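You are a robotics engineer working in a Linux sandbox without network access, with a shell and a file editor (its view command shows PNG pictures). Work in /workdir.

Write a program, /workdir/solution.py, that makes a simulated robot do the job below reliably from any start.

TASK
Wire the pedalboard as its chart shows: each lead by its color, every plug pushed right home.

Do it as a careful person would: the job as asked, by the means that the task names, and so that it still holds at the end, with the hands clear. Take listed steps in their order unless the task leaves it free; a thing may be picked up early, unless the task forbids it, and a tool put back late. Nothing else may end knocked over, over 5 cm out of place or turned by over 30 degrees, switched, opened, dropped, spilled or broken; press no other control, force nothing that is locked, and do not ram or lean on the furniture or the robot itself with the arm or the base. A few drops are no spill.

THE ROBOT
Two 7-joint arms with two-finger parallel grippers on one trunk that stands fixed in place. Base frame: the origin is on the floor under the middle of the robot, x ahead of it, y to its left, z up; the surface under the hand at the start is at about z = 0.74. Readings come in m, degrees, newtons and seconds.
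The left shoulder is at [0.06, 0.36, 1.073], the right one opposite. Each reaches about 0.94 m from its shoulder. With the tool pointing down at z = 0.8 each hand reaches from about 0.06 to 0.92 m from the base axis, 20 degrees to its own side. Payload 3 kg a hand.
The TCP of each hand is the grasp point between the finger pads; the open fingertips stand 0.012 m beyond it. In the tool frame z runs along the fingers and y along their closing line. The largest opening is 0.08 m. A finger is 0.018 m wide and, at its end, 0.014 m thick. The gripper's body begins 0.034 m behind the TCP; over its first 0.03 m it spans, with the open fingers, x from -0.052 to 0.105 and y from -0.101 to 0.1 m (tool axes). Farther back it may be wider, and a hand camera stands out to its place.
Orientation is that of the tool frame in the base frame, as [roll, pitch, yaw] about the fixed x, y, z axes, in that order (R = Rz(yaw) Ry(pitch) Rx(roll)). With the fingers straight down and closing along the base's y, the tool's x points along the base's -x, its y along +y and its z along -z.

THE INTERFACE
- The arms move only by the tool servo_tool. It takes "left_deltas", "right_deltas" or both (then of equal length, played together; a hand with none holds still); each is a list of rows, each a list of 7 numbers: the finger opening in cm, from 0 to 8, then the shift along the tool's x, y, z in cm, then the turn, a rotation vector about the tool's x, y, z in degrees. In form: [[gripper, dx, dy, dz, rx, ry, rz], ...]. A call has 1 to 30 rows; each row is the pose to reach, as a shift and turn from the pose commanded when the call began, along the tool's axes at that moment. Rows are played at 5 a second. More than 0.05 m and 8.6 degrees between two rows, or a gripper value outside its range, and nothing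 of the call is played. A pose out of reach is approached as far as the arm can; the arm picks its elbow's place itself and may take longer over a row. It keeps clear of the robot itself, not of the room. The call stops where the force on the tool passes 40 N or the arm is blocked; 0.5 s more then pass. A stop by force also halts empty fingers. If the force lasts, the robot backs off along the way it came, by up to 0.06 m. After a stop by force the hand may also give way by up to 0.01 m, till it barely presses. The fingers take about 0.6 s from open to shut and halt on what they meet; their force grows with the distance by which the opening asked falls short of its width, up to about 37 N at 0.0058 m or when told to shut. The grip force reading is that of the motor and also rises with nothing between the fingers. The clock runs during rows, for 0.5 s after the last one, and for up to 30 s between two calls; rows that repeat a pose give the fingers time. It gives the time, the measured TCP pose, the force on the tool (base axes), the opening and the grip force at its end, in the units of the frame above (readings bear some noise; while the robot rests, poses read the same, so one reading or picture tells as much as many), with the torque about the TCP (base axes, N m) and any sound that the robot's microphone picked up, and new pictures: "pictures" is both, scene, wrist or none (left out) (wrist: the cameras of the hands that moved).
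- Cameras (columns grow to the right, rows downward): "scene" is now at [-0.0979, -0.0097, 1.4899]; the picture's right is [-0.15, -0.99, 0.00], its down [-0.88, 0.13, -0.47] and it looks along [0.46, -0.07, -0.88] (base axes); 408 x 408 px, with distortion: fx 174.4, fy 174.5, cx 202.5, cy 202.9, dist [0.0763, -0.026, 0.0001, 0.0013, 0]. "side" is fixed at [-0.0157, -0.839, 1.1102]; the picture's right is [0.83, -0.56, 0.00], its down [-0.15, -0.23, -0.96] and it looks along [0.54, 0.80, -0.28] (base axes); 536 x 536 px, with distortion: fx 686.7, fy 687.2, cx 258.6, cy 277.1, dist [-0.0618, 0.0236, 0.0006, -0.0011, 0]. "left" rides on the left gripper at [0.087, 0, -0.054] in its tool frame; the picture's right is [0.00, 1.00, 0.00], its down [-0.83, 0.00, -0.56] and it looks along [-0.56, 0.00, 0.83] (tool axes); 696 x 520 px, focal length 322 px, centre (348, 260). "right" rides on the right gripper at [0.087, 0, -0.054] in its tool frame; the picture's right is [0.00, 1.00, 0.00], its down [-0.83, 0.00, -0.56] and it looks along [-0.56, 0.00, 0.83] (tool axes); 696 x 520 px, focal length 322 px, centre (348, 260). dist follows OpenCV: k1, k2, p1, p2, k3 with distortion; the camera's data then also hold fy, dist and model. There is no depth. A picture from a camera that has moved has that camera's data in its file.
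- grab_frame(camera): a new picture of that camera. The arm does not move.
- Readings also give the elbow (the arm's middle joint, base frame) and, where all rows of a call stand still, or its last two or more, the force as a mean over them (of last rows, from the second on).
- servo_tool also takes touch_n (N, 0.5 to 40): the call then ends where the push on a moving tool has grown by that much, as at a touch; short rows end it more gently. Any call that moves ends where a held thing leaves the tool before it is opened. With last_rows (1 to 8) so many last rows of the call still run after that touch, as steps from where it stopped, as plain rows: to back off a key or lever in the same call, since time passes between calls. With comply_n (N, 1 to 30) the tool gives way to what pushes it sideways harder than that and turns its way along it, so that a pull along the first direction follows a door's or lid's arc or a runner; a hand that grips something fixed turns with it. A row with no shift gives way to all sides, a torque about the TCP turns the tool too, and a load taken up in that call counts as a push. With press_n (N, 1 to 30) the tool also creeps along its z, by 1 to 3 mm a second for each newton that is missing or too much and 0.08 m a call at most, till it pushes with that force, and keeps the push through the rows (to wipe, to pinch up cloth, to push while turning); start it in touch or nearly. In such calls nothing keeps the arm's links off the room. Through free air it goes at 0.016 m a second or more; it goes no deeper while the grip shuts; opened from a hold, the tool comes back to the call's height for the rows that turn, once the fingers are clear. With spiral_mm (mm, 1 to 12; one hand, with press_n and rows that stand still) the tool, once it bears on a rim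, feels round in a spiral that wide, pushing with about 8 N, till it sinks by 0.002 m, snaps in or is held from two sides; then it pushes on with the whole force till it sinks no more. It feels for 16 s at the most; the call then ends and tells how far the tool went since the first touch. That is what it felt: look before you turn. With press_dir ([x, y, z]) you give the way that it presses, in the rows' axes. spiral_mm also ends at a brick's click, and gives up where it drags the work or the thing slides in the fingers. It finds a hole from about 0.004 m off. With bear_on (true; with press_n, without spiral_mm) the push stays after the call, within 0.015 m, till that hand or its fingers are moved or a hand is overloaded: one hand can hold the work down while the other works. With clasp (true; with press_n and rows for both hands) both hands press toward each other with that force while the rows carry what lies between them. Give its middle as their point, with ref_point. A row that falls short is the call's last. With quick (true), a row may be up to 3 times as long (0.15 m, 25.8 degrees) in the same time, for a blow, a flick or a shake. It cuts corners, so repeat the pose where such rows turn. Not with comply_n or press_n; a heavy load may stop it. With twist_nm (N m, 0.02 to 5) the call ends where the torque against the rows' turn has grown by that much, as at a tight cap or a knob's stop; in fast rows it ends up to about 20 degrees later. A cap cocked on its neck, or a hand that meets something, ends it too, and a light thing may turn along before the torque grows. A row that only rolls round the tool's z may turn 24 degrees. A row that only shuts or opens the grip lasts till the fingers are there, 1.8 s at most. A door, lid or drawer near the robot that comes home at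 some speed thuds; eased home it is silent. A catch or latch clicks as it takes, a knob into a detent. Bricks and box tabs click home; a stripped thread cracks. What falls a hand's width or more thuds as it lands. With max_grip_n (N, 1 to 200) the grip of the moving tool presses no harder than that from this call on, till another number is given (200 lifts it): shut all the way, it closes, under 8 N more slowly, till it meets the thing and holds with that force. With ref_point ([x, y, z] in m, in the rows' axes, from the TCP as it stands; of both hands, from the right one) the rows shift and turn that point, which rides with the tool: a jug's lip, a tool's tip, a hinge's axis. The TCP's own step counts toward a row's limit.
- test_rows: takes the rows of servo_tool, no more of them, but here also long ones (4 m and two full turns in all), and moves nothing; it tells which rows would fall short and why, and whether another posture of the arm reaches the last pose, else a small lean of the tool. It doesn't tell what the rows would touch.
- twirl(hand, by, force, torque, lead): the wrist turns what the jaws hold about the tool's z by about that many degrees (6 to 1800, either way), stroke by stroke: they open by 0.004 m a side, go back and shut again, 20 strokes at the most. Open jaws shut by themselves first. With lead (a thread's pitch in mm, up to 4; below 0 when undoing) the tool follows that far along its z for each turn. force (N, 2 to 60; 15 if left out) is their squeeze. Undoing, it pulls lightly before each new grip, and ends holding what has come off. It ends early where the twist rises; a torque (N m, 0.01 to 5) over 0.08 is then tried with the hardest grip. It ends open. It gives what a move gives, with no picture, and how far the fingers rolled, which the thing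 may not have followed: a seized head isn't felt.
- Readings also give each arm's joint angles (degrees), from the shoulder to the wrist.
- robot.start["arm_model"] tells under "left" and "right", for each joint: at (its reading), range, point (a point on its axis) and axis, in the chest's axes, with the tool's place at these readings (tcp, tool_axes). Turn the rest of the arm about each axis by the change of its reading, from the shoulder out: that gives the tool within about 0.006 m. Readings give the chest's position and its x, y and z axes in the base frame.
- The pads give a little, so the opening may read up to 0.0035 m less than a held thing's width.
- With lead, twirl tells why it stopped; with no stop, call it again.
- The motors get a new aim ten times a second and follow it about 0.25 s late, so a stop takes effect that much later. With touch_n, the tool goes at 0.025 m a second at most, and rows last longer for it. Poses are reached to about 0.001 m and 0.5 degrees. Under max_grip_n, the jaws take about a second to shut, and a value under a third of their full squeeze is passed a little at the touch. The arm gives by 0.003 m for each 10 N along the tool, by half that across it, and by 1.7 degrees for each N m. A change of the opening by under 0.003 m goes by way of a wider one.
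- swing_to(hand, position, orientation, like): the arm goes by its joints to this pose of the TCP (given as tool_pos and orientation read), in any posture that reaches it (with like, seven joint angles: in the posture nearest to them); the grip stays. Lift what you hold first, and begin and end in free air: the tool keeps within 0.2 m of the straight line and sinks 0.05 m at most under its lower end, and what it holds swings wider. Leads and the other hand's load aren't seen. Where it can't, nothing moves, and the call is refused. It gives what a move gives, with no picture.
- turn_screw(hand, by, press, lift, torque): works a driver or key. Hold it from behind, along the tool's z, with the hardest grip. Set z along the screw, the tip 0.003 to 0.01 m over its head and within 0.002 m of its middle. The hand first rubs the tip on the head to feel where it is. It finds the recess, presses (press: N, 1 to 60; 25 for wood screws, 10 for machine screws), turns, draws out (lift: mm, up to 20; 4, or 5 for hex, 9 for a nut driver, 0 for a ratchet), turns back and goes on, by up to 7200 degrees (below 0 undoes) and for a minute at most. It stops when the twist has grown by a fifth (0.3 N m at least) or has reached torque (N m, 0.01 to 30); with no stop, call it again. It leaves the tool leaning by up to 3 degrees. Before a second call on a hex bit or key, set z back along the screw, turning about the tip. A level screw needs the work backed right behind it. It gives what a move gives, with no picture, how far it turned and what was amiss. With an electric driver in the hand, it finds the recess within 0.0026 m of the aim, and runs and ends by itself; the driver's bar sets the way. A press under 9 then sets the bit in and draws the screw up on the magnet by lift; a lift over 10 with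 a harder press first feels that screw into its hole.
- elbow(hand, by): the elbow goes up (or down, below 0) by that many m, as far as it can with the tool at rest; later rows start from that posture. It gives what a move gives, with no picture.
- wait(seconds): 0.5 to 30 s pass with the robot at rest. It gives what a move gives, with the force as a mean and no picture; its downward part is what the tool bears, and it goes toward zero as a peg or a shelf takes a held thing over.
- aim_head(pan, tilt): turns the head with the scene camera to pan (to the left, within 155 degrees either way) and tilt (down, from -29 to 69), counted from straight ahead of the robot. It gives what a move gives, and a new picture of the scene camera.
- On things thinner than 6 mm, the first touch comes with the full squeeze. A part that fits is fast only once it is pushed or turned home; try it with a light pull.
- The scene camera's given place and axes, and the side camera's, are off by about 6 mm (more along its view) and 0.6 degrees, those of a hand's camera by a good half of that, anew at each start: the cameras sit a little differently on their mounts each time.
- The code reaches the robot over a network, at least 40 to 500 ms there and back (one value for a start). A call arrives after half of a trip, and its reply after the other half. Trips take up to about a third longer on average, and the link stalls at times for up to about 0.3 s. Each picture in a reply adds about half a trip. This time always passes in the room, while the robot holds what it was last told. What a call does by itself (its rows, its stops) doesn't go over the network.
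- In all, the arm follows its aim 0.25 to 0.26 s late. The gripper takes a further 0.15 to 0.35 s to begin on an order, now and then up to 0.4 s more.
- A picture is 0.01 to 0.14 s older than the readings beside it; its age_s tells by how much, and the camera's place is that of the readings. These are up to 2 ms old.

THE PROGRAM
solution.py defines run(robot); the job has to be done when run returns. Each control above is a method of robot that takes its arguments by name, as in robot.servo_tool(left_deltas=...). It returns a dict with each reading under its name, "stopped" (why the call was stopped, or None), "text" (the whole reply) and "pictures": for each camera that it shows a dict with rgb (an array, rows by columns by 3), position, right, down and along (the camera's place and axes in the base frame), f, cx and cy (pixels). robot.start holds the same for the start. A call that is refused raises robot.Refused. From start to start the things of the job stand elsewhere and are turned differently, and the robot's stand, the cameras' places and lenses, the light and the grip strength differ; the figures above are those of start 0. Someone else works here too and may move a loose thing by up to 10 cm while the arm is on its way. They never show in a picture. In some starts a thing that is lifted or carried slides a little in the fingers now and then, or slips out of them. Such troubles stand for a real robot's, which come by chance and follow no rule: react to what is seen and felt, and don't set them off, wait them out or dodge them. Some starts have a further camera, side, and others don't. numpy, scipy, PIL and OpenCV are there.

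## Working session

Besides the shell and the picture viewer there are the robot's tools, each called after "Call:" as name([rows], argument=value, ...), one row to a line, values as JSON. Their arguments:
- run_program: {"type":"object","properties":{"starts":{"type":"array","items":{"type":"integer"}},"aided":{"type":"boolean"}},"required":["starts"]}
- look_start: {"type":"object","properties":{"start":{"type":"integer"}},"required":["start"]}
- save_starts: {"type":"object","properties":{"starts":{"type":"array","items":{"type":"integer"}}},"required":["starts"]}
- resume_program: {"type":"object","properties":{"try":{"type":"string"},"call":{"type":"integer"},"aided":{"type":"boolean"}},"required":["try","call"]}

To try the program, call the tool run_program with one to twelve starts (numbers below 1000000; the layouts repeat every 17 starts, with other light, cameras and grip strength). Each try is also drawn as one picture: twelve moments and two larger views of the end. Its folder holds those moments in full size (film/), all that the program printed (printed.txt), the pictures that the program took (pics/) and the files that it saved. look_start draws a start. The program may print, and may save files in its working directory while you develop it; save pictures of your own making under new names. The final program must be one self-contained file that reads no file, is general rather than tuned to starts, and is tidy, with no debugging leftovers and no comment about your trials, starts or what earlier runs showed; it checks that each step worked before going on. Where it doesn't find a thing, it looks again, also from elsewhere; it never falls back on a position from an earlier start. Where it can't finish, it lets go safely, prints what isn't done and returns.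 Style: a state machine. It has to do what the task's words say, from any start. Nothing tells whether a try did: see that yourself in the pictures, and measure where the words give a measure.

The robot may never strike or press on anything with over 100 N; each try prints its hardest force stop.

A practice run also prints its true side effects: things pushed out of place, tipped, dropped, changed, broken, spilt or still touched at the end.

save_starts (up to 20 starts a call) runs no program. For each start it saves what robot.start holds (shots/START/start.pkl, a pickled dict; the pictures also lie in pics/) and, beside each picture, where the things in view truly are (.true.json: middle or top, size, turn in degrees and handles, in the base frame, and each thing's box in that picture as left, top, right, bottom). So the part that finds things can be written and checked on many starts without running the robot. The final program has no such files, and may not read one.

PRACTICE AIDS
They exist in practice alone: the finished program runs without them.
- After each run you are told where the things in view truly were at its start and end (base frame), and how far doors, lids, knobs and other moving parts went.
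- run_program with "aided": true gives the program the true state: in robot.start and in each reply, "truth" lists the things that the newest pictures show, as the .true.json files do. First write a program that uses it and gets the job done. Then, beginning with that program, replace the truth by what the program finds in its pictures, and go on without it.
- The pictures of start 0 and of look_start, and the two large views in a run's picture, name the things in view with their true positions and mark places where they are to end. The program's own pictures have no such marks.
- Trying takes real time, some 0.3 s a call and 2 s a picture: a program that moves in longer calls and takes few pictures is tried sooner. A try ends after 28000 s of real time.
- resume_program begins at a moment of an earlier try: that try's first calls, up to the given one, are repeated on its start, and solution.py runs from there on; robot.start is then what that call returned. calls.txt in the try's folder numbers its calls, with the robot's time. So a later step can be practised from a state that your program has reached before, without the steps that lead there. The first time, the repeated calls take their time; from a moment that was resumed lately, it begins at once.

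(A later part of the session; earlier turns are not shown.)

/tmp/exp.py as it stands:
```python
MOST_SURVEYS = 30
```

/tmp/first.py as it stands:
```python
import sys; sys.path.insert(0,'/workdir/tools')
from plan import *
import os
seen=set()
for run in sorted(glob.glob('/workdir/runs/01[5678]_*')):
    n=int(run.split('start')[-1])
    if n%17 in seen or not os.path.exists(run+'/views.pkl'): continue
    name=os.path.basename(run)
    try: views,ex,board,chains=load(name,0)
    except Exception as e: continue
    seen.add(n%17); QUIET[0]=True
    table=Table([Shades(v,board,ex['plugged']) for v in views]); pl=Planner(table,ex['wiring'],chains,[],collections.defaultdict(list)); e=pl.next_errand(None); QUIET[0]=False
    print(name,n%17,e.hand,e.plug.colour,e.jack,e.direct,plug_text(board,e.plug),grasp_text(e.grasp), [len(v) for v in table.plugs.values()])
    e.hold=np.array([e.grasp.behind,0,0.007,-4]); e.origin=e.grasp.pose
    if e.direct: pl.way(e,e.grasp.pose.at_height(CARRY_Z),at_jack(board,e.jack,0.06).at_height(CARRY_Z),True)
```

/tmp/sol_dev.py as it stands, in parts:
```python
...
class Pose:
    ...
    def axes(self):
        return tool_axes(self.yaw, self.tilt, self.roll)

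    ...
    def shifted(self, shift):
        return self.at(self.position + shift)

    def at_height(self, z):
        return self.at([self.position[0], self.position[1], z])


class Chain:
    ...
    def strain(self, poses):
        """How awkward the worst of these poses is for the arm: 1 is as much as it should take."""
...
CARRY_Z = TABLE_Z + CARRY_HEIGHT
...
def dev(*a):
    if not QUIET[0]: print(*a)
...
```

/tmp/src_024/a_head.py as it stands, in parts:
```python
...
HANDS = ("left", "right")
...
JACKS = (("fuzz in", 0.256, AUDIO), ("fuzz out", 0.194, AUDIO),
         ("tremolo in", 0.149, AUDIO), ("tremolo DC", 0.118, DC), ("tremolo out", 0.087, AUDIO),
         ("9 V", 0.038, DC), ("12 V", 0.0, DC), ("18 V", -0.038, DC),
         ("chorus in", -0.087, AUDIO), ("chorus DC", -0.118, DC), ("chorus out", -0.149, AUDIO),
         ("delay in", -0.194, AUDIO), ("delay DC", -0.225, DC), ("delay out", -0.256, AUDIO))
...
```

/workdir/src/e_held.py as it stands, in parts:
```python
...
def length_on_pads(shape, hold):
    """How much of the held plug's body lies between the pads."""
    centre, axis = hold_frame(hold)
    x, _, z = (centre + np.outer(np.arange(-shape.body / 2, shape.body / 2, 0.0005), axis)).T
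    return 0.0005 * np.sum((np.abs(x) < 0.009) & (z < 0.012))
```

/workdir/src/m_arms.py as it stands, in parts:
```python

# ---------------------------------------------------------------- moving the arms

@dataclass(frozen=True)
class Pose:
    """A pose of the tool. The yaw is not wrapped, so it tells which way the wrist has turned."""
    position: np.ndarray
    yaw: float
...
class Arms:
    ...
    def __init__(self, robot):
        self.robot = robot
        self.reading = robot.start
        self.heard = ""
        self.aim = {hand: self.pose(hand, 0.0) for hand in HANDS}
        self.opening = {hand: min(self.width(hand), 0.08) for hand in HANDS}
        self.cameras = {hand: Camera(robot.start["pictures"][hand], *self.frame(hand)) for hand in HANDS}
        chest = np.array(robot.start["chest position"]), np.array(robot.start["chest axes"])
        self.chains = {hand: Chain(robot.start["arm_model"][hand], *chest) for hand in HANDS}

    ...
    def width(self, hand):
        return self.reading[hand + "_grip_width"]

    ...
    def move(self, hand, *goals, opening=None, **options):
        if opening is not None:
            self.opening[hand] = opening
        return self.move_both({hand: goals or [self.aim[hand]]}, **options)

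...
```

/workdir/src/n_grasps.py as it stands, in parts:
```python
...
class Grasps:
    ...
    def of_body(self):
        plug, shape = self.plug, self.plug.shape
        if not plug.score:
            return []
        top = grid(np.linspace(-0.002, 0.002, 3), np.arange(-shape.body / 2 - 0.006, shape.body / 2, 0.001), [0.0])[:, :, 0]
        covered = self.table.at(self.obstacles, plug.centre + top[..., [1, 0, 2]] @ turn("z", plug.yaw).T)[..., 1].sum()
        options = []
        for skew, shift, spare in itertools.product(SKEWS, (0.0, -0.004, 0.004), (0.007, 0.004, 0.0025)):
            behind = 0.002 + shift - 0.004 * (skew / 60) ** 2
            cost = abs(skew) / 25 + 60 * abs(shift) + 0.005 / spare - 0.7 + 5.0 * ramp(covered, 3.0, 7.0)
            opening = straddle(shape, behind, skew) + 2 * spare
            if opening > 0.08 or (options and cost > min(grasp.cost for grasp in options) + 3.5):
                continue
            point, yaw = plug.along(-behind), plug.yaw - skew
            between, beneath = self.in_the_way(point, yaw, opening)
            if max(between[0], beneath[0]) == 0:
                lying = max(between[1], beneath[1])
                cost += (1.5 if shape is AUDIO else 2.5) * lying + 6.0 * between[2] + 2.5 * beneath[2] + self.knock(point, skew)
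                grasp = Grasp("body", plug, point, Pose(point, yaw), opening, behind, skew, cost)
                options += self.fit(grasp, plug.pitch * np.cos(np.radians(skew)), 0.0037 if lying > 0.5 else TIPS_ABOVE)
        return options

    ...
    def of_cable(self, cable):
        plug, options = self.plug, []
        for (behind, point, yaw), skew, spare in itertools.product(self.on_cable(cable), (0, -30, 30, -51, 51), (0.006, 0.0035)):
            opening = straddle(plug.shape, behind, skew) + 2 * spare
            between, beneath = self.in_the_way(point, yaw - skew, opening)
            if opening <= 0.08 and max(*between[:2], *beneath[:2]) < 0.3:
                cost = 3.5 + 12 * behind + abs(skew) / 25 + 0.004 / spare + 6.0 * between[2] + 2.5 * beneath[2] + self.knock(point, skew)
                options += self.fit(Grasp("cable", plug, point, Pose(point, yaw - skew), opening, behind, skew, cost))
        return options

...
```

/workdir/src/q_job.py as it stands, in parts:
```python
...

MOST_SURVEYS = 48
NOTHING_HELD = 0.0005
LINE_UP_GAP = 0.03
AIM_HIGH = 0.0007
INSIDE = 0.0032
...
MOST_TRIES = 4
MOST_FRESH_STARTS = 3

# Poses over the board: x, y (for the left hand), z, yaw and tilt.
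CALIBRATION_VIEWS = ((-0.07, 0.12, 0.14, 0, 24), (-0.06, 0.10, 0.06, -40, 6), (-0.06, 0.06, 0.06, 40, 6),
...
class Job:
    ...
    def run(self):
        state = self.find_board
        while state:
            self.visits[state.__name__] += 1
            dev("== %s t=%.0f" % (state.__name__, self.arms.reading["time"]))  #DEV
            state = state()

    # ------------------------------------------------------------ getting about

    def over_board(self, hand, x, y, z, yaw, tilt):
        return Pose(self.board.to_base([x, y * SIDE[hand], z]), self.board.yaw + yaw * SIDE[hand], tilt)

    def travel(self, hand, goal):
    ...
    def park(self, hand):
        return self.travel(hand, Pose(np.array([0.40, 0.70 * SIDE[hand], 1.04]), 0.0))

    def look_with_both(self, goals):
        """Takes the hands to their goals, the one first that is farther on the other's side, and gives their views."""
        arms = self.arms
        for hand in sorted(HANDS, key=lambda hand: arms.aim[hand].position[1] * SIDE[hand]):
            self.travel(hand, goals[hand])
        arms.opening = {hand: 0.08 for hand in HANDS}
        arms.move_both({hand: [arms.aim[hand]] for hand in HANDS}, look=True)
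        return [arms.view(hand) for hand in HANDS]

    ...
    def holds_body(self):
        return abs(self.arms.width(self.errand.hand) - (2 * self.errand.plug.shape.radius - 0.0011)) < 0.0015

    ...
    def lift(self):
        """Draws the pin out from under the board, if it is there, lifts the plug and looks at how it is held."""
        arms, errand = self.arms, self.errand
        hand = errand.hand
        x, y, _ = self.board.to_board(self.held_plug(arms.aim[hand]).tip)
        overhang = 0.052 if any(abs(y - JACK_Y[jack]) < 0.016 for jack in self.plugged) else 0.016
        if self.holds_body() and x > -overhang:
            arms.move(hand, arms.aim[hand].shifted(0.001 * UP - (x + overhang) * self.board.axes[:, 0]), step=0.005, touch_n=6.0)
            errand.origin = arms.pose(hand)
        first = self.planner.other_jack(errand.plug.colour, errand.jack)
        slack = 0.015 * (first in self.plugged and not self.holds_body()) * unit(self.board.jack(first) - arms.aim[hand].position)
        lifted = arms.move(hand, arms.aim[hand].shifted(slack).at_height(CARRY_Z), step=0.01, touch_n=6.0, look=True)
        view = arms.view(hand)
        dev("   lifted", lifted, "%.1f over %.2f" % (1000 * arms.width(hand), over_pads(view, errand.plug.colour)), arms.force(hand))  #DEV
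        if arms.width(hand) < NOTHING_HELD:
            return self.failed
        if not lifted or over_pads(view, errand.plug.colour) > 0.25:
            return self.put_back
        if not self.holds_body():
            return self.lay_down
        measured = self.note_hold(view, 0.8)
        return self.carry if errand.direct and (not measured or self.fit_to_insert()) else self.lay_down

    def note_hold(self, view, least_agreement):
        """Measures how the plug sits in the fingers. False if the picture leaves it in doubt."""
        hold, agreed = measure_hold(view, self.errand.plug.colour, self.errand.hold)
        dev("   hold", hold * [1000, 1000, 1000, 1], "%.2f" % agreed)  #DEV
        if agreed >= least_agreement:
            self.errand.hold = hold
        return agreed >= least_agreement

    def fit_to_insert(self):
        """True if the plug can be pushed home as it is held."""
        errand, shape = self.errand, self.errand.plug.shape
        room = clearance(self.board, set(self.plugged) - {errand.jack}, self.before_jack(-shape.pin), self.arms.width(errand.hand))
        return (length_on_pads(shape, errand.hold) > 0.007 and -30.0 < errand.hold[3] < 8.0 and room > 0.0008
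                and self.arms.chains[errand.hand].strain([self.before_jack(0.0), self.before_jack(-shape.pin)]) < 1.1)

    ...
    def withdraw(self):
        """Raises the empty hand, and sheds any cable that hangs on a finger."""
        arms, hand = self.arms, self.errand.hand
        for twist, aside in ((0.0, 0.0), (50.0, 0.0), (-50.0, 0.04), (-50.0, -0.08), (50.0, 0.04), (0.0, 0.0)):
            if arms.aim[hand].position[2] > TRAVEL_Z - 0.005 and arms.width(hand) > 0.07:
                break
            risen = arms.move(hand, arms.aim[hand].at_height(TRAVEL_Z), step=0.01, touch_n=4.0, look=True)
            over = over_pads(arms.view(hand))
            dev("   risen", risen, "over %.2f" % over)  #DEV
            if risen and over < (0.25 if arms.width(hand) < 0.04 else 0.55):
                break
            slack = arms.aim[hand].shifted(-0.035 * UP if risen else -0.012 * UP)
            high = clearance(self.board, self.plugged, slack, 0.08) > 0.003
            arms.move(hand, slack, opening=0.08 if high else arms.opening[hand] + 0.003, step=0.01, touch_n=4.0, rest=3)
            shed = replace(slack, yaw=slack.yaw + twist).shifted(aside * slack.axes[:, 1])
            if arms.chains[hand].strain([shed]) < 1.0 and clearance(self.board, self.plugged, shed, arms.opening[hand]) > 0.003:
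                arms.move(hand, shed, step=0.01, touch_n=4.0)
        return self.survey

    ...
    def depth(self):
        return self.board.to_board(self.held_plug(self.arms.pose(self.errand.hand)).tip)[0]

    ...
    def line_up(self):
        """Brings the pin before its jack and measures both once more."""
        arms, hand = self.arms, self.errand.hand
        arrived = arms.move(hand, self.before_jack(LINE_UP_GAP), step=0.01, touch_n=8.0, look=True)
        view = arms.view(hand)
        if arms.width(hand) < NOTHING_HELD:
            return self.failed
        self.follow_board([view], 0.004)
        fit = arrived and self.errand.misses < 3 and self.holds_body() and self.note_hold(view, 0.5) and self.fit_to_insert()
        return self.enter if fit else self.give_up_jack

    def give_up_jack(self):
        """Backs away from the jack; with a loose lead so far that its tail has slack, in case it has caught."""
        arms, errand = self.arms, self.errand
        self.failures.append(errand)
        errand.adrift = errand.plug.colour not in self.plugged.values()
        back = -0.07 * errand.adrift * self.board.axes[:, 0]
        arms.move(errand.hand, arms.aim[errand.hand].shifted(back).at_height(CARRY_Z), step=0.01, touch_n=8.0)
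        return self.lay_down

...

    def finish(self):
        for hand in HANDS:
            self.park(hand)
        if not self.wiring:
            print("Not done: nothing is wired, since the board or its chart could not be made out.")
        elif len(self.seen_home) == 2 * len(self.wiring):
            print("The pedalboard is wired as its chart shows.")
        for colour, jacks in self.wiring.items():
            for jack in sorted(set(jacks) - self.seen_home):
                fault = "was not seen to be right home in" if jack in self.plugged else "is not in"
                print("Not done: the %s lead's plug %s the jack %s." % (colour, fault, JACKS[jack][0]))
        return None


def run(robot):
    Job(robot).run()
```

View /workdir/view/a.png

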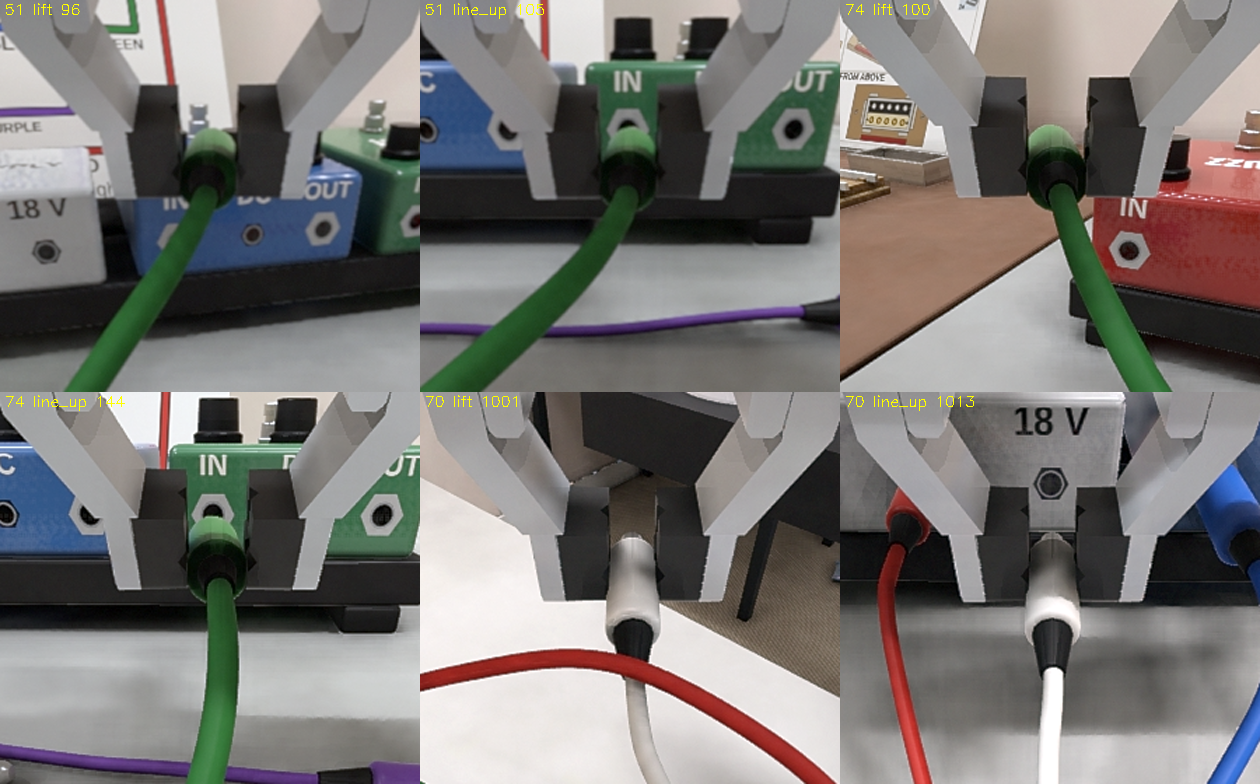

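```bash
cd /workdir && python3 - <<'E'
import re,glob
rows=[]
for run in sorted(glob.glob('runs/01[6789]_*')+glob.glob('runs/024_*')):
    try: txt=open(run+'/log.txt').read()
    except: continue
    for b in txt.split('== approach')[1:]:
        m=re.search(r'>> (\w+) (\w+) (\d+) (\w+)',b); f=re.search(r'fit .*\[body skew(\S+) tilt(\S+) open(\S+) behind(\S+) z(\S+)',b); s=re.search(r'shut (\S+) \[(.*?)\]',b)
        if not(m and f and s) or abs(float(f[1]))<40: continue
        hs=re.findall(r'hold \[(.*?)\] (\S+)',b)
        rows.append('%s sk%3d t%2s b%3s z%s %-6s %s exp %s  %s %s'%('A' if m[2] in('orange','green','blue') else 'D',abs(int(f[1])),f[2],f[4],f[5],m[2],run[5:8]+run[-2:],s[2].split()[0],' | '.join(' '.join(h.split()[i] for i in (0,2,3))+' a'+a for h,a in hs[:2]),'OK' if 'push_home' in b else '--'))
print('\n'.join(sorted(rows)))
E
```

```text
A sk 43 t 3 b -0 z13 green  01726 exp 2.5  0.2 4. -2. a0.41 --
A sk 43 t 3 b -4 z17 blue   01837 exp -1.5   --
A sk 43 t 3 b -4 z17 green  01733 exp -1.5   --
A sk 43 t 4 b -0 z16 green  02476 exp 2.5  13.2 12.1 -3.7 a0.77 | 13. 11.8 -3.4 a0.61 OK
A sk 43 t 4 b -4 z15 blue   01952 exp -1.5  -12.8 6.7 -3.6 a0.55 | -12.8 6.8 -3.3 a0.77 --
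A sk 43 t 4 b -4 z16 green  01629 exp -1.5  -10.1 10.8 -3. a0.93 --
A sk 43 t-1 b -4 z13 green  01840 exp -1.5  -4.6 5.6 -5. a0.82 | -4.2 5.8 -4.8 a0.82 OK
A sk 51 t 5 b -1 z18 green  01731 exp 2.7  7.7 8.6 0.8 a0.73 --
A sk 51 t 9 b -5 z16 blue   01726 exp -1.3  0.7 9.6 -9.7 a0.66 | 0.2 9.1 -10.1 a0.98 OK
A sk 51 t-2 b -5 z17 green  01732 exp -1.3   --
A sk 58 t 2 b -2 z18 green  01731 exp 2.9  -1.1 5.7 10.7 a0.48 --
A sk 58 t 4 b -2 z15 green  01733 exp 2.9  1.2 7.6 -4.4 a0.84 | 2.2 8. -2.9 a0.91 OK
A sk 58 t 5 b -2 z17 green  01731 exp 2.9  3.1 8.9 -3. a0.82 --
A sk 58 t-1 b -2 z17 green  01726 exp 2.9  13.3 6.8 9.8 a0.68 --
A sk 58 t14 b -2 z15 green  01719 exp 2.9  3.5 5.9 -15.6 a0.39 | 8.8 9. -13.6 a0.48 --
A sk 58 t24 b -2 z16 green  01951 exp 2.9  -1.8 11.1 -25.7 a0.61 --
A sk 64 t 1 b -7 z13 green  01723 exp -0.9  7.5 3.9 -8.6 a0.61 | 4.8 2.4 -9.9 a0.61 OK
A sk 64 t 2 b  1 z14 green  01631 exp 7.1  8.8 6.7 -5.3 a0.68 | 9.2 6.9 -5.5 a0.89 OK
A sk 64 t 4 b -3 z14 green  01629 exp 3.1  12.3 9.4 -3.6 a0.50 | 13.6 10. -1.1 a0.70 OK
A sk 64 t 4 b -3 z14 green  01732 exp 3.1  11.4 9.4 -4. a0.70 | 11.5 9.2 -2.8 a0.77 OK
A sk 64 t 4 b -3 z14 green  01836 exp 3.1  -5. 6.4 -4.4 a0.91 | -4.8 6.4 -3.7 a0.93 OK
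A sk 64 t 4 b -3 z14 green  01849 exp 3.1  3.1 7.4 -4.3 a0.89 | 3.3 7.3 -3.2 a0.91 OK
A sk 64 t 4 b -3 z14 green  01959 exp 3.1  7.9 7.3 -3. a0.57 | 8.5 7.4 -2.2 a0.82 OK
A sk 64 t 4 b -3 z14 orange 01732 exp 3.1  4.1 6.7 -8.9 a0.93 | 4.1 6.6 -8.7 a0.98 OK
A sk 64 t 4 b -3 z15 green  01844 exp 3.1  1.7 10.1 -5.3 a0.91 | 2.2 10.4 -4.9 a0.93 OK
A sk 64 t 4 b -3 z15 green  01846 exp 3.1  3.3 7.6 -5.5 a0.86 | 4.4 7.9 -4. a0.95 OK
A sk 64 t14 b -3 z16 green  01627 exp 3.1  7.5 10.4 -12.8 a0.75 | 7.6 10.6 -12. a0.75 OK
A sk 64 t23 b -3 z16 green  02451 exp 3.1  3.6 10.7 -24.1 a0.32 | 26.3 7.7 -11.3 a0.45 --
A sk 64 t24 b -3 z16 green  01956 exp 3.1  12.3 19.3 -26.8 a0.48 | 5.5 12.7 -24. a0.50 OK
A sk 64 t24 b -3 z16 green  02474 exp 3.1  10.8 15. -22.2 a0.43 | 25.5 6.4 -11.9 a0.36 --
D sk 43 t 2 b -0 z14 white  01733 exp 2.5  -0.1 7.2 -7. a0.86 | -0.8 6.7 -6.9 a0.98 OK
D sk 43 t 4 b -0 z14 red    01964 exp 2.5  -0.2 7.7 -4.4 a0.86 | -0.5 7.6 -4.8 a0.89 OK
D sk 43 t 4 b -0 z14 red    02474 exp 2.5  -1.5 9.3 -4.3 a0.91 | -1.5 9. -3.5 a0.95 OK
D sk 43 t 4 b -0 z17 red    01727 exp 2.5  5. 11.5 -4. a0.64 | 1.3 9.5 -5.7 a0.52 OK
D sk 43 t 4 b -4 z14 white  02470 exp -1.5  -8. 11.9 -15.4 a0.57 | -6.3 16.7 -16.7 a0.45 --
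D sk 43 t 5 b  4 z14 white  01726 exp 6.5  3.5 9.5 -3.3 a0.91 | 3.3 9.4 -3.2 a0.95 OK
D sk 43 t12 b -4 z18 red    01733 exp -1.5  -8.9 9.9 -13.8 a0.75 | -8.2 10.6 -13.8 a0.77 --
D sk 43 t23 b -4 z16 purple 01958 exp -1.5  0.1 12.4 -22.7 a0.80 | -1.2 11.6 -22.8 a0.84 OK
D sk 43 t24 b -0 z16 purple 01732 exp 2.5  1. 11.9 -23.5 a0.82 | 0.2 11.1 -23.3 a0.80 OK
D sk 43 t24 b -0 z16 purple 01951 exp 2.5  7. 15.7 -22.3 a0.61 | 3.4 12.8 -20.5 a0.73 OK
D sk 43 t24 b -0 z16 purple 02484 exp 2.5  4.6 14. -24.3 a0.55 | 3.3 13.1 -24.3 a0.64 OK
D sk 43 t24 b -0 z17 purple 01632 exp 2.5  5.2 14.4 -21.7 a0.50 --
D sk 51 t 2 b -1 z14 red    02476 exp 2.7  3.6 7.5 -4.4 a0.77 | 3.9 7.4 -3.1 a0.82 OK
D sk 51 t 4 b  3 z14 red    01950 exp 6.7  -0.5 7.7 -2.3 a0.84 | -0.7 7.5 -2.2 a0.95 OK
D sk 51 t 4 b -1 z14 purple 01965 exp 2.7  4.2 7.6 0.1 a0.84 | 3.5 7.3 -0.2 a0.89 OK
D sk 51 t 4 b -1 z17 purple 01624 exp 2.7  5.9 7.9 -9.6 a0.61 | 11.6 13.3 -10.4 a0.52 --
D sk 51 t 4 b -1 z17 purple 01724 exp 2.7  2.9 12.1 -5.1 a0.86 | 3.5 12.5 -4.5 a0.98 --
D sk 51 t 4 b -5 z16 purple 01723 exp -1.3   --
D sk 51 t14 b -5 z16 purple 02476 exp -1.3  4. 10.6 -13.6 a0.55 | 4.5 11.1 -13.5 a0.55 OK
D sk 51 t23 b -1 z16 red    01849 exp 2.7  3.1 14.3 -23.2 a0.61 | 1.8 13.5 -23.5 a0.80 OK
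D sk 51 t23 b -1 z16 red    02478 exp 2.7  3.6 12.5 -22.6 a0.48 | 3.5 12.5 -21. a0.75 OK
D sk 58 t 4 b  2 z14 red    01836 exp 6.9  -7.1 8.5 -4. a0.89 --
D sk 58 t 4 b -2 z13 purple 01850 exp 2.9  5.2 9.1 -3.8 a0.80 | 3.8 8.6 -5.4 a0.75 OK
D sk 58 t 4 b -2 z14 purple 01629 exp 2.9  3.9 8.2 -3.9 a0.80 | 5.4 8.9 -2.4 a0.89 OK
D sk 58 t 4 b -2 z14 purple 01723 exp 2.9  -0.6 9. -4.3 a0.89 | -0.5 9. -3.8 a0.80 OK
D sk 58 t 4 b -2 z14 purple 01950 exp 2.9  -1.4 8.6 -5. a0.93 | -0.6 9.2 -4.3 a0.95 OK
D sk 58 t 4 b -2 z14 purple 01967 exp 2.9  3.1 9. -4.7 a0.86 | 2.9 8.9 -4.4 a0.91 OK
D sk 58 t 4 b -2 z14 purple 02474 exp 2.9  -4.6 8.8 -3.8 a0.91 --
D sk 58 t14 b -2 z15 purple 01959 exp 2.9  3.1 10.5 -14.1 a0.73 | 2.5 10.5 -15.2 a0.70 OK
D sk 58 t14 b -2 z16 purple 01846 exp 2.9  -1.6 9. -15. a0.86 | -1.4 9.2 -13.2 a0.73 OK
D sk 58 t14 b -2 z16 purple 02480 exp 2.9  2.2 11.3 -15.2 a0.84 | 1.3 10.9 -15.5 a0.91 OK
D sk 58 t24 b -2 z16 red    01719 exp 2.9  -0.8 11.1 -23.4 a0.57 | -0.5 11.3 -23.2 a0.84 OK
D sk 58 t24 b -2 z17 purple 02451 exp 2.9  3.9 13.9 -25.1 a0.55 | 2.3 12.3 -24.1 a0.57 OK
D sk 64 t 5 b -3 z14 purple 01843 exp 3.1  -3. 7.7 -5.2 a0.82 | -1.8 8.2 -3.5 a0.89 OK
D sk 64 t 5 b -3 z15 purple 01626 exp 3.1  4.9 7.6 -5.8 a0.77 | 4.9 7.6 -6. a0.73 OK
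D sk 64 t 7 b -3 z15 white  01727 exp 3.1  6.4 9.1 -4.8 a0.43 | 10. 9.5 -10.7 a0.59 OK
D sk 64 t14 b -3 z14 purple 01844 exp 3.1  -3.2 8.9 -15.5 a0.70 | -3.2 8.8 -15.5 a0.73 OK
D sk 64 t14 b -3 z15 purple 01724 exp 3.1  2.7 10.6 -14.5 a0.75 | 2.9 11.3 -15.4 a0.91 OK
D sk 64 t14 b -3 z15 purple 01732 exp 3.1  3.6 11.2 -12.4 a0.82 | 2.9 10.6 -12.4 a0.93 OK
D sk 64 t14 b -3 z15 purple 01964 exp 3.1  4.5 11.1 -15.1 a0.64 | 3.7 10.4 -15. a0.73 OK
D sk 64 t14 b -3 z15 red    02484 exp 3.1  2.1 9.7 -14.5 a0.70 | 2.8 9.9 -13.3 a0.93 OK
D sk 64 t14 b -3 z16 purple 01624 exp 3.1  6.1 11.1 -15. a0.57 | 10. 13.5 -13.1 a0.73 OK
D sk 64 t14 b -3 z16 purple 01632 exp 3.1  5.6 12.4 -12.8 a0.68 | 4.6 11.7 -12.9 a0.82 OK
D sk 64 t14 b -3 z16 purple 02481 exp 3.1  3.8 11.6 -14.2 a0.77 | 1.9 10.2 -14.1 a0.75 OK
D sk 64 t15 b -3 z15 purple 01630 exp 3.1  2.1 10.1 -14.6 a0.80 | 1.1 9.6 -15.3 a0.86 OK
D sk 64 t24 b -3 z16 purple 01837 exp 3.1  1.5 13. -23.4 a0.68 | -0.1 12.1 -24.1 a0.77 OK
```

```bash
cd /workdir && python3 - <<'E'
p='src/e_held.py'; s=open(p).read()
s=s.replace("(z < 0.012))","(z < 0.0126))")
open(p,'w').write(s)
p='src/m_arms.py'; s=open(p).read()
s=s.replace("""        if opening is not None:
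            self.opening[hand] = opening
""","""        if opening is not None:
            self.opening[hand] = min(opening, WIDEST)
""")
s=s.replace("min(self.width(hand), 0.08)","min(self.width(hand), WIDEST)")
s=s.replace("""# ---------------------------------------------------------------- moving the arms

""","""# ---------------------------------------------------------------- moving the arms

WIDEST = 0.08


""")
open(p,'w').write(s)
p='src/n_grasps.py'; s=open(p).read()
s=s.replace("opening > 0.08","opening > WIDEST").replace("opening <= 0.08","opening <= WIDEST")
open(p,'w').write(s)
p='src/q_job.py'; s=open(p).read()
s=s.replace("{hand: 0.08 for hand in HANDS}","{hand: WIDEST for hand in HANDS}").replace("slack, 0.08) > 0.003","slack, WIDEST) > 0.003").replace("opening=0.08 if high","opening=WIDEST if high")
s=s.replace("""MOST_FRESH_STARTS = 3
""","""MOST_FRESH_STARTS = 3
MOST_TROUBLES = 6
""")
s=s.replace("""            state = state()
""","""            try:
                state = state()
            except (self.arms.robot.Refused, ValueError, IndexError) as trouble:
                dev("   !! TROUBLE", __import__("traceback").format_exc())  #DEV
                print("The step '%s' could not be carried out: %s" % (state.__name__, trouble))
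                state = self.report if state == self.finish else self.recover
""")
old=s[s.index("    def finish(self):"):s.index("def run(robot):")]
new='''    def recover(self):
        """Follows a step that could not be carried out: puts down what is held and looks anew."""
        self.idle += 1
        if self.visits["recover"] > MOST_TROUBLES or not self.wiring:
            return self.finish
        if not self.errand:
            return self.survey
        if self.arms.opening[self.errand.hand] > 0.0 or self.errand.origin is None:
            return self.failed
        return self.release if -0.01 < self.depth() < 0.04 else self.put_back

    def finish(self):
        """Lets go and takes the hands away."""
        for hand in HANDS:
            if self.arms.opening[hand] == 0.0:
                self.arms.move(hand, opening=self.arms.width(hand) + 0.005, rest=3)
            self.park(hand)
        return self.report

    def report(self):
        if not self.wiring:
            print("Not done: nothing is wired, since the board or its chart could not be made out.")
        elif len(self.seen_home) == 2 * len(self.wiring):
            print("The pedalboard is wired as its chart shows.")
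        for colour, jacks in self.wiring.items():
            for jack in sorted(set(jacks) - self.seen_home):
                fault = "was not seen to be right home in" if jack in self.plugged else "is not in"
                print("Not done: the %s lead's plug %s the jack %s." % (colour, fault, JACKS[jack][0]))
        return None


'''
s=s.replace(old,new)
open(p,'w').write(s)
E
grep -n "0\.08\b" src/[m-q]*.py | cut -c1-160; sed -n 80,226p src/a_head.py
```

```text
src/m_arms.py:5:WIDEST = 0.08
src/n_grasps.py:108:        return float(np.max(table.at(self.obstacles, swept)[..., 0] * (1.0 + 6.0 * ramp(table.at(table.margin, swept), 0.08, 0.04))))
src/q_job.py:390:        for twist, aside in ((0.0, 0.0), (50.0, 0.0), (-50.0, 0.04), (-50.0, -0.08), (50.0, 0.04), (0.0, 0.0)):


def level(yaws):
    return np.stack([np.cos(np.radians(yaws)), np.sin(np.radians(yaws))], -1)


def bearing(vectors):
    return np.degrees(np.arctan2(vectors[..., 1], vectors[..., 0]))


def wrap(angle):
    return (angle + 180.0) % 360.0 - 180.0


def unit(vector):
    return vector / np.linalg.norm(vector, axis=-1, keepdims=True)


def remembered(method):
    """Keeps a method's results for as long as its object lives."""
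    @functools.wraps(method)
    def recall(self, *arguments):
        results, key = self.__dict__.setdefault("results", {}), (method.__name__, *arguments)
        if key not in results:
            results[key] = method(self, *arguments)
        return results[key]
    return recall


def grid(*ranges):
    """All combinations of the given values, in the last axis."""
    return np.stack(np.meshgrid(*ranges, indexing="ij"), -1)


class Board:
    def __init__(self, x, y, z, yaw):
        self.origin = np.array([x, y, z], float)
        self.yaw = float(yaw)
        self.axes = turn("z", yaw)

    def to_base(self, points):
        return self.origin + np.asarray(points, float) @ self.axes.T

    def to_board(self, points):
        return (np.asarray(points, float) - self.origin) @ self.axes

    def jack(self, index):
        return self.origin + np.multiply.outer(JACK_Y[index], self.axes[:, 1])


# ---------------------------------------------------------------- cameras

class Camera:
    """A hand's camera: where it sits in the tool frame, and its colour cast."""

    def __init__(self, picture, tcp, axes):
        self.f = picture["f"]
        self.centre = np.array([picture["cx"], picture["cy"]]) - 0.5
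        self.given_place = axes.T @ (np.array(picture["position"]) - tcp)
        given = np.column_stack([picture[key] for key in ("right", "down", "along")])
        self.given_axes = Rotation.from_matrix(axes.T @ given).as_matrix()
        self.white = np.full(3, 160.0, np.float32)
        self.correct(np.zeros(6))

    def correct(self, error):
        self.error = np.array(error)
        self.place = self.given_place + error[:3]
        self.axes = Rotation.from_rotvec(error[3:]).as_matrix() @ self.given_axes


class View:
    """A picture of a hand's camera, with the tool's pose when it was taken."""

    def __init__(self, camera, rgb, tcp, axes, opening):
        self.camera, self.rgb, self.tcp, self.axes, self.opening = camera, rgb, tcp, axes, opening
        self.free = self.finger_mask()

    @property
    def eye(self):
        return self.tcp + self.axes @ self.camera.place

    @property
    def image(self):
        """Colours relative to that of the table."""
        return self.rgb.astype(np.float32) / self.camera.white

    def project(self, points):
        local = (np.asarray(points) - self.eye) @ (self.axes @ self.camera.axes)
        return self.camera.centre + self.camera.f * local[..., :2] / np.maximum(local[..., 2:], 1e-3)

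    def ray(self, pixels):
        flat = (np.asarray(pixels, float) - self.camera.centre) / self.camera.f
        local = np.concatenate([flat, np.ones_like(flat[..., :1])], -1)
        return local @ (self.axes @ self.camera.axes).T

    def finger_mask(self):
        """1 where the picture shows the room, 0 where the hand's own fingers may be."""
        mask = np.ones(self.rgb.shape[:2], np.uint8)
        margin = 0.0005 if self.camera.error.any() else 0.004
        for side in (-1, 1):
            def slab(inner, outer, z):
                ys = side * (self.opening / 2 + np.array([inner - margin, outer + margin]))
                return grid([-0.0095, 0.0095], ys, [z]).reshape(-1, 3)
            pad = [slab(0.0, 0.015, 0.012 + margin), slab(0.0, 0.015, -0.009 - margin)]
            shank = [slab(0.008, 0.016, -0.008), slab(0.008, 0.030, -0.026), slab(0.006, 0.030, -0.04)]
            for part in (pad, shank):
                pixels = self.project(self.tcp + np.vstack(part) @ self.axes.T)
                cv2.fillConvexPoly(mask, cv2.convexHull(np.round(pixels).astype(np.int32)), 0)
        return mask

    def sample(self, points, image=None):
        """Colours at a 2-D array of points, and which of these the picture shows."""
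        pixels = self.project(points).astype(np.float32)
        return lookup(self.image if image is None else image, pixels), lookup(self.free, pixels) > 0


def lookup(image, pixels):
    return cv2.remap(image, np.ascontiguousarray(pixels, np.float32), None, cv2.INTER_LINEAR)


def disc(size):
    return cv2.getStructuringElement(cv2.MORPH_ELLIPSE, (size, size))


def ramp(value, low, high):
    return np.clip((value - low) / (high - low), 0.0, 1.0)


def colour_share(image, colour, glare=0.0):
    """How surely each pixel has this saturated colour, from 0 to 1, allowing for so much glare."""
    hue, saturation, value = np.moveaxis(cv2.cvtColor(image, cv2.COLOR_RGB2HSV), -1, 0)
    width = 11.0 if colour in ("red", "orange", "yellow") else 26.0
    pale = (0.42 if colour == "orange" else 0.25) - glare
    off = np.abs(wrap(hue - HUE[colour]))
    return ramp(off, 1.3 * width, 0.8 * width) * ramp(saturation, pale, pale + 0.25) * ramp(value, 0.06, 0.14)


def set_white(view):
    """Takes the camera's white from the grey that fills most of a picture of the table."""
    pixels = view.rgb[view.free > 0][::7].astype(np.float32)
    pixels = pixels[pixels.min(1) > 0.8 * np.median(pixels.min(1))]
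    cast = np.log(pixels[:, [0, 2]] / pixels[:, 1:2])
    counts, red, blue = np.histogram2d(*cast.T, bins=60, range=[[-0.3, 0.3], [-0.45, 0.3]])
    i, j = np.unravel_index(ndimage.gaussian_filter(counts, 1.5).argmax(), counts.shape)
    near = np.hypot(cast[:, 0] - red[i], cast[:, 1] - blue[j]) < 0.05
    view.camera.white = np.median(pixels[near], 0).astype(np.float32)
```

```bash
cd /workdir && sed -i 's/^MOST_SURVEYS = 48/MOST_SURVEYS = 50/' src/q_job.py && ./build.sh /tmp/exp.py && python3 /tmp/first.py 2>&1 | cut -c1-200
```

```text
2214 solution.py
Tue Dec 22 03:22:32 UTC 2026
015_start0 0 right green 11 True (d34 y-82 h6 yaw-79 p0 s1.00) [body skew-64 tilt24 open71 behind-3 z16 cost3.5] [2, 2, 2, 2, 2, 2]
   via [-37.7 -83.1  95. ] tail [-174.7  -59. ] 113 c5.0 low [ -54.8 -138.6] -8
015_start1 1 left green 11 True (d101 y59 h6 yaw-102 p0 s1.00) [body skew34 tilt4 open44 behind1 z17 cost3.1] [2, 2, 2, 2, 2, 2]
   via [-100.2   60.3   95. ] tail [-174.7  -59. ] 112 c5.8 low [-160. -200.] -68
015_start10 10 left green 10 False (d58 y199 h6 yaw85 p0 s0.97) [rake skew0 tilt24 open0 behind43 z16 cost4.5] [2, 2, 2, 2, 2, 2]
015_start11 11 right green 11 True (d123 y224 h6 yaw93 p0 s0.95) [body skew0 tilt4 open27 behind2 z14 cost0.0] [2, 2, 2, 2, 2, 2]
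   via [-140.   -88.2  265.8] tail [-174.7  -59. ] 114 c3.7 low [-140. -224.] -90
015_start2 2 left green 10 False (d68 y260 h6 yaw87 p0 s0.97) [rake skew0 tilt24 open0 behind43 z16 cost4.5] [2, 2, 2, 2, 2, 2]
015_start3 3 left green 11 True (d65 y308 h6 yaw86 p0 s0.95) [body skew-12 tilt4 open32 behind2 z14 cost0.5] [2, 2, 2, 2, 2, 2]
   via [-160.   -88.2  265.8] tail [-184.8  -67.4] 120 c9.1 low [-160. -224.] -90
015_start4 4 right green 11 True (d111 y294 h6 yaw89 p0 s0.90) [body skew-34 tilt4 open44 behind1 z15 cost1.4] [2, 2, 2, 2, 2, 2]
   via [-140.   -88.2  265.8] tail [-174.7  -59. ] 114 c6.1 low [-140. -224.] -90
015_start5 5 right green 11 True (d55 y-23 h5 yaw-92 p0 s1.00) [body skew-64 tilt24 open71 behind-3 z16 cost3.2] [2, 2, 2, 2, 2, 2]
   via [-59.  -23.5  95. ] tail [-180.7  -63.8] 115 c4.3 low [-120. -200.] -14
015_start7 7 left green 11 True (d114 y212 h6 yaw94 p0 s0.99) [body skew0 tilt4 open27 behind2 z15 cost0.0] [2, 2, 2, 2, 2, 2]
   via [-140.   -88.2  265.8] tail [-174.7  -59. ] 114 c4.5 low [-140. -224.] -90
015_start8 8 left green 11 True (d91 y19 h6 yaw-97 p0 s1.00) [body skew43 tilt4 open47 behind-0 z17 cost3.8] [2, 2, 2, 2, 2, 2]
   via [-90.9  19.4  95. ] tail [-174.7  -59. ] 113 c6.3 low [-160.  -40.] -70
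016_start23 6 right green 11 False (d47 y23 h6 yaw-90 p0 s1.00) [rake skew0 tilt24 open0 behind43 z16 cost4.5] [2, 2, 2, 2, 2, 2]
016_start26 9 left green 11 True (d111 y177 h6 yaw96 p0 s0.99) [body skew0 tilt4 open27 behind2 z14 cost0.3] [2, 2, 2, 2, 2, 2]
   via [-120.  -118.2  265.8] tail [-174.7  -59. ] 114 c8.0 low [-120. -254.] -90
016_start29 12 left green 11 True (d67 y225 h6 yaw87 p0 s0.98) [body skew64 tilt4 open71 behind-3 z14 cost2.6] [2, 2, 2, 2, 2, 2]
   via [-120.   -88.2  265.8] tail [-174.7  -59. ] 114 c8.9 low [-120. -224.] -90
016_start30 13 left green 11 True (d121 y268 h6 yaw94 p0 s0.99) [body skew0 tilt4 open27 behind2 z14 cost0.0] [2, 2, 2, 2, 2, 2]
   via [-140.   -88.2  265.8] tail [-174.7  -59. ] 114 c6.7 low [-140. -224.] -90
016_start31 14 left red 12 True (d69 y-289 h6 yaw-73 p0 s0.99) [body skew34 tilt4 open39 behind1 z14 cost1.6] [2, 2, 2, 2, 2, 2]
   via [-110.   110.   448.8] tail [-165.  110.] 114 c3.2 low [ -72. -225.] 0
016_start32 15 left green 11 True (d66 y260 h7 yaw85 p0 s0.99) [body skew64 tilt4 open71 behind-3 z15 cost2.6] [2, 2, 2, 2, 2, 2]
   via [-140.   -88.2  265.8] tail [-174.7  -59. ] 114 c7.9 low [-140. -224.] -90
016_start33 16 right green 10 True (d108 y193 h6 yaw94 p0 s0.99) [body skew-34 tilt4 open44 behind1 z14 cost1.4] [2, 2, 2, 2, 2, 2]
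   via [-140.  -194.8  265.8] tail [-196.  -264.7] -126 c9.1 low [-140.  -59.] 90
```

```bash
cd /workdir && python3 tools/plan.py 024_start51:50 2>&1 | cut -c1-200 | head -20; grep -h -A6 "skew-\?64 tilt2[34]" runs/0{18,19}_*/log.txt | grep -A6 ">>.*green" | cut -c1-160 | head -40
```

```text
   order ['green', 'purple', 'red', 'blue', 'white', 'orange']
   green 10 (d33 y-83 h6 yaw-79 p0 s1.00) 9.6 [body skew-64 tilt24 open71 behind-3 z17 cost3.6]
   green 11 (d33 y-83 h6 yaw-79 p0 s1.00) 4.2 [body skew-64 tilt24 open71 behind-3 z17 cost3.6]
   green 10 (d64 y148 h6 yaw95 p0 s1.00) 9.6 [body skew58 tilt24 open62 behind-2 z17 cost3.1]
   green 11 (d64 y148 h6 yaw95 p0 s1.00) 5.0 [body skew58 tilt24 open62 behind-2 z17 cost3.1]
024_start51:50 0.7 0.7 6.5 ('right', 'green', 11, np.True_, '(d33 y-83 h6 yaw-79 p0 s1.00)', '[body skew-64 tilt24 open71 behind-3 z17 cost3.6]')
   via [-37.  -84.1  95. ] tail [-174.7  -59. ] 113 c5.0 low [ -54.5 -139.1] -8
  >> right green 11 False (d48 y22 h6 yaw-92 p0 s1.00) [rake skew0 tilt24 open0 behind43 z16 cost4.5]
== measure_cable t=73
   cable 0.83 [-0.5  0.   0. ]
== take t=76
   down False [-0.5 -0.  -1.1] [-0.1 -0.1 -0.4]
--
   purple 5 (d51 y30 h6 yaw91 p0 s1.00) 5.3 [body skew64 tilt24 open68 behind-3 z16 cost3.2]
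--
  >> right green 10 True (d65 y149 h6 yaw94 p0 s1.00) [body skew64 tilt14 open71 behind-3 z15 cost2.9]
== measure_plug t=71
   fit (d65 y149 h7 yaw94 p0 s1.00) [body skew58 tilt24 open62 behind-2 z16 cost3.0]
== take t=75
   down False [-0.5 -0.4 -0.6] [ 0.2 -0.5 -0.4]
--
   green 10 (d55 y-26 h6 yaw-92 p0 s1.00) 2.6 [body skew-64 tilt24 open71 behind-3 z16 cost3.2]
--
  >> right green 10 True (d55 y-26 h6 yaw-92 p0 s1.00) [body skew-64 tilt24 open71 behind-3 z16 cost3.2]
== measure_plug t=68
   fit (d54 y-26 h7 yaw-92 p0 s1.00) [body skew-64 tilt24 open71 behind-3 z16 cost3.2]
== take t=73
   down False [ 0.   0.4 -0.7] [ 1.  -0.2 -0.1]
   shut 12.2 [  3.1   0.   11.1 -24. ] [-0.1 -0.2  1. ]
== lift t=85
```

View /workdir/view/a.png

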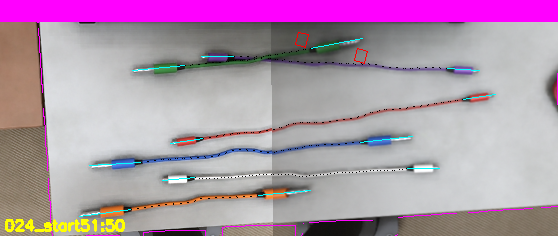

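```bash
cd /workdir && python3 - <<'E'
p='src/q_job.py'; s=open(p).read()
s=s.replace("""        measured = self.note_hold(view, 0.8)
        return self.carry if errand.direct and (not measured or self.fit_to_insert()) else self.lay_down
""","""        agreed = self.note_hold(view, SURE_HOLD)
        fit = self.fit_to_insert() if agreed >= SURE_HOLD else agreed >= 0.9 * FAIR_HOLD
        return self.carry if errand.direct and fit else self.lay_down
""")
s=s.replace('''        """Measures how the plug sits in the fingers. False if the picture leaves it in doubt."""''',
'''        """Measures how the plug sits in the fingers, and notes it if the picture agrees so well. Gives how well it does."""''')
s=s.replace("        return agreed >= least_agreement\n","        return agreed\n")
s=s.replace("""        fit = arrived and self.errand.misses < 3 and self.holds_body() and self.note_hold(view, 0.5) and self.fit_to_insert()
        return self.enter if fit else self.give_up_jack
""","""        held = arrived and self.holds_body() and self.note_hold(view, FAIR_HOLD) >= FAIR_HOLD
        return self.enter if held and self.errand.misses < 3 and self.fit_to_insert() else self.give_up_jack
""")
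s=s.replace("""        back = -0.07 * errand.adrift * self.board.axes[:, 0]
        arms.move(errand.hand, arms.aim[errand.hand].shifted(back).at_height(CARRY_Z), step=0.01, touch_n=8.0)
""","""        above = arms.aim[errand.hand].at_height(CARRY_Z)
        goals = [above.shifted(-back * self.board.axes[:, 0]) for back in (0.07, 0.035) if errand.adrift]
        goal = next((goal for goal in goals if arms.chains[errand.hand].strain([goal]) < 1.0), above)
        arms.move(errand.hand, goal, step=0.01, touch_n=8.0)
""")
s=s.replace("""NOTHING_HELD = 0.0005
""","""NOTHING_HELD = 0.0005
SURE_HOLD, FAIR_HOLD = 0.8, 0.5
""")
open(p,'w').write(s)
E
./build.sh /tmp/exp.py
```

```text
2218 solution.py
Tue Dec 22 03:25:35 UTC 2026
```

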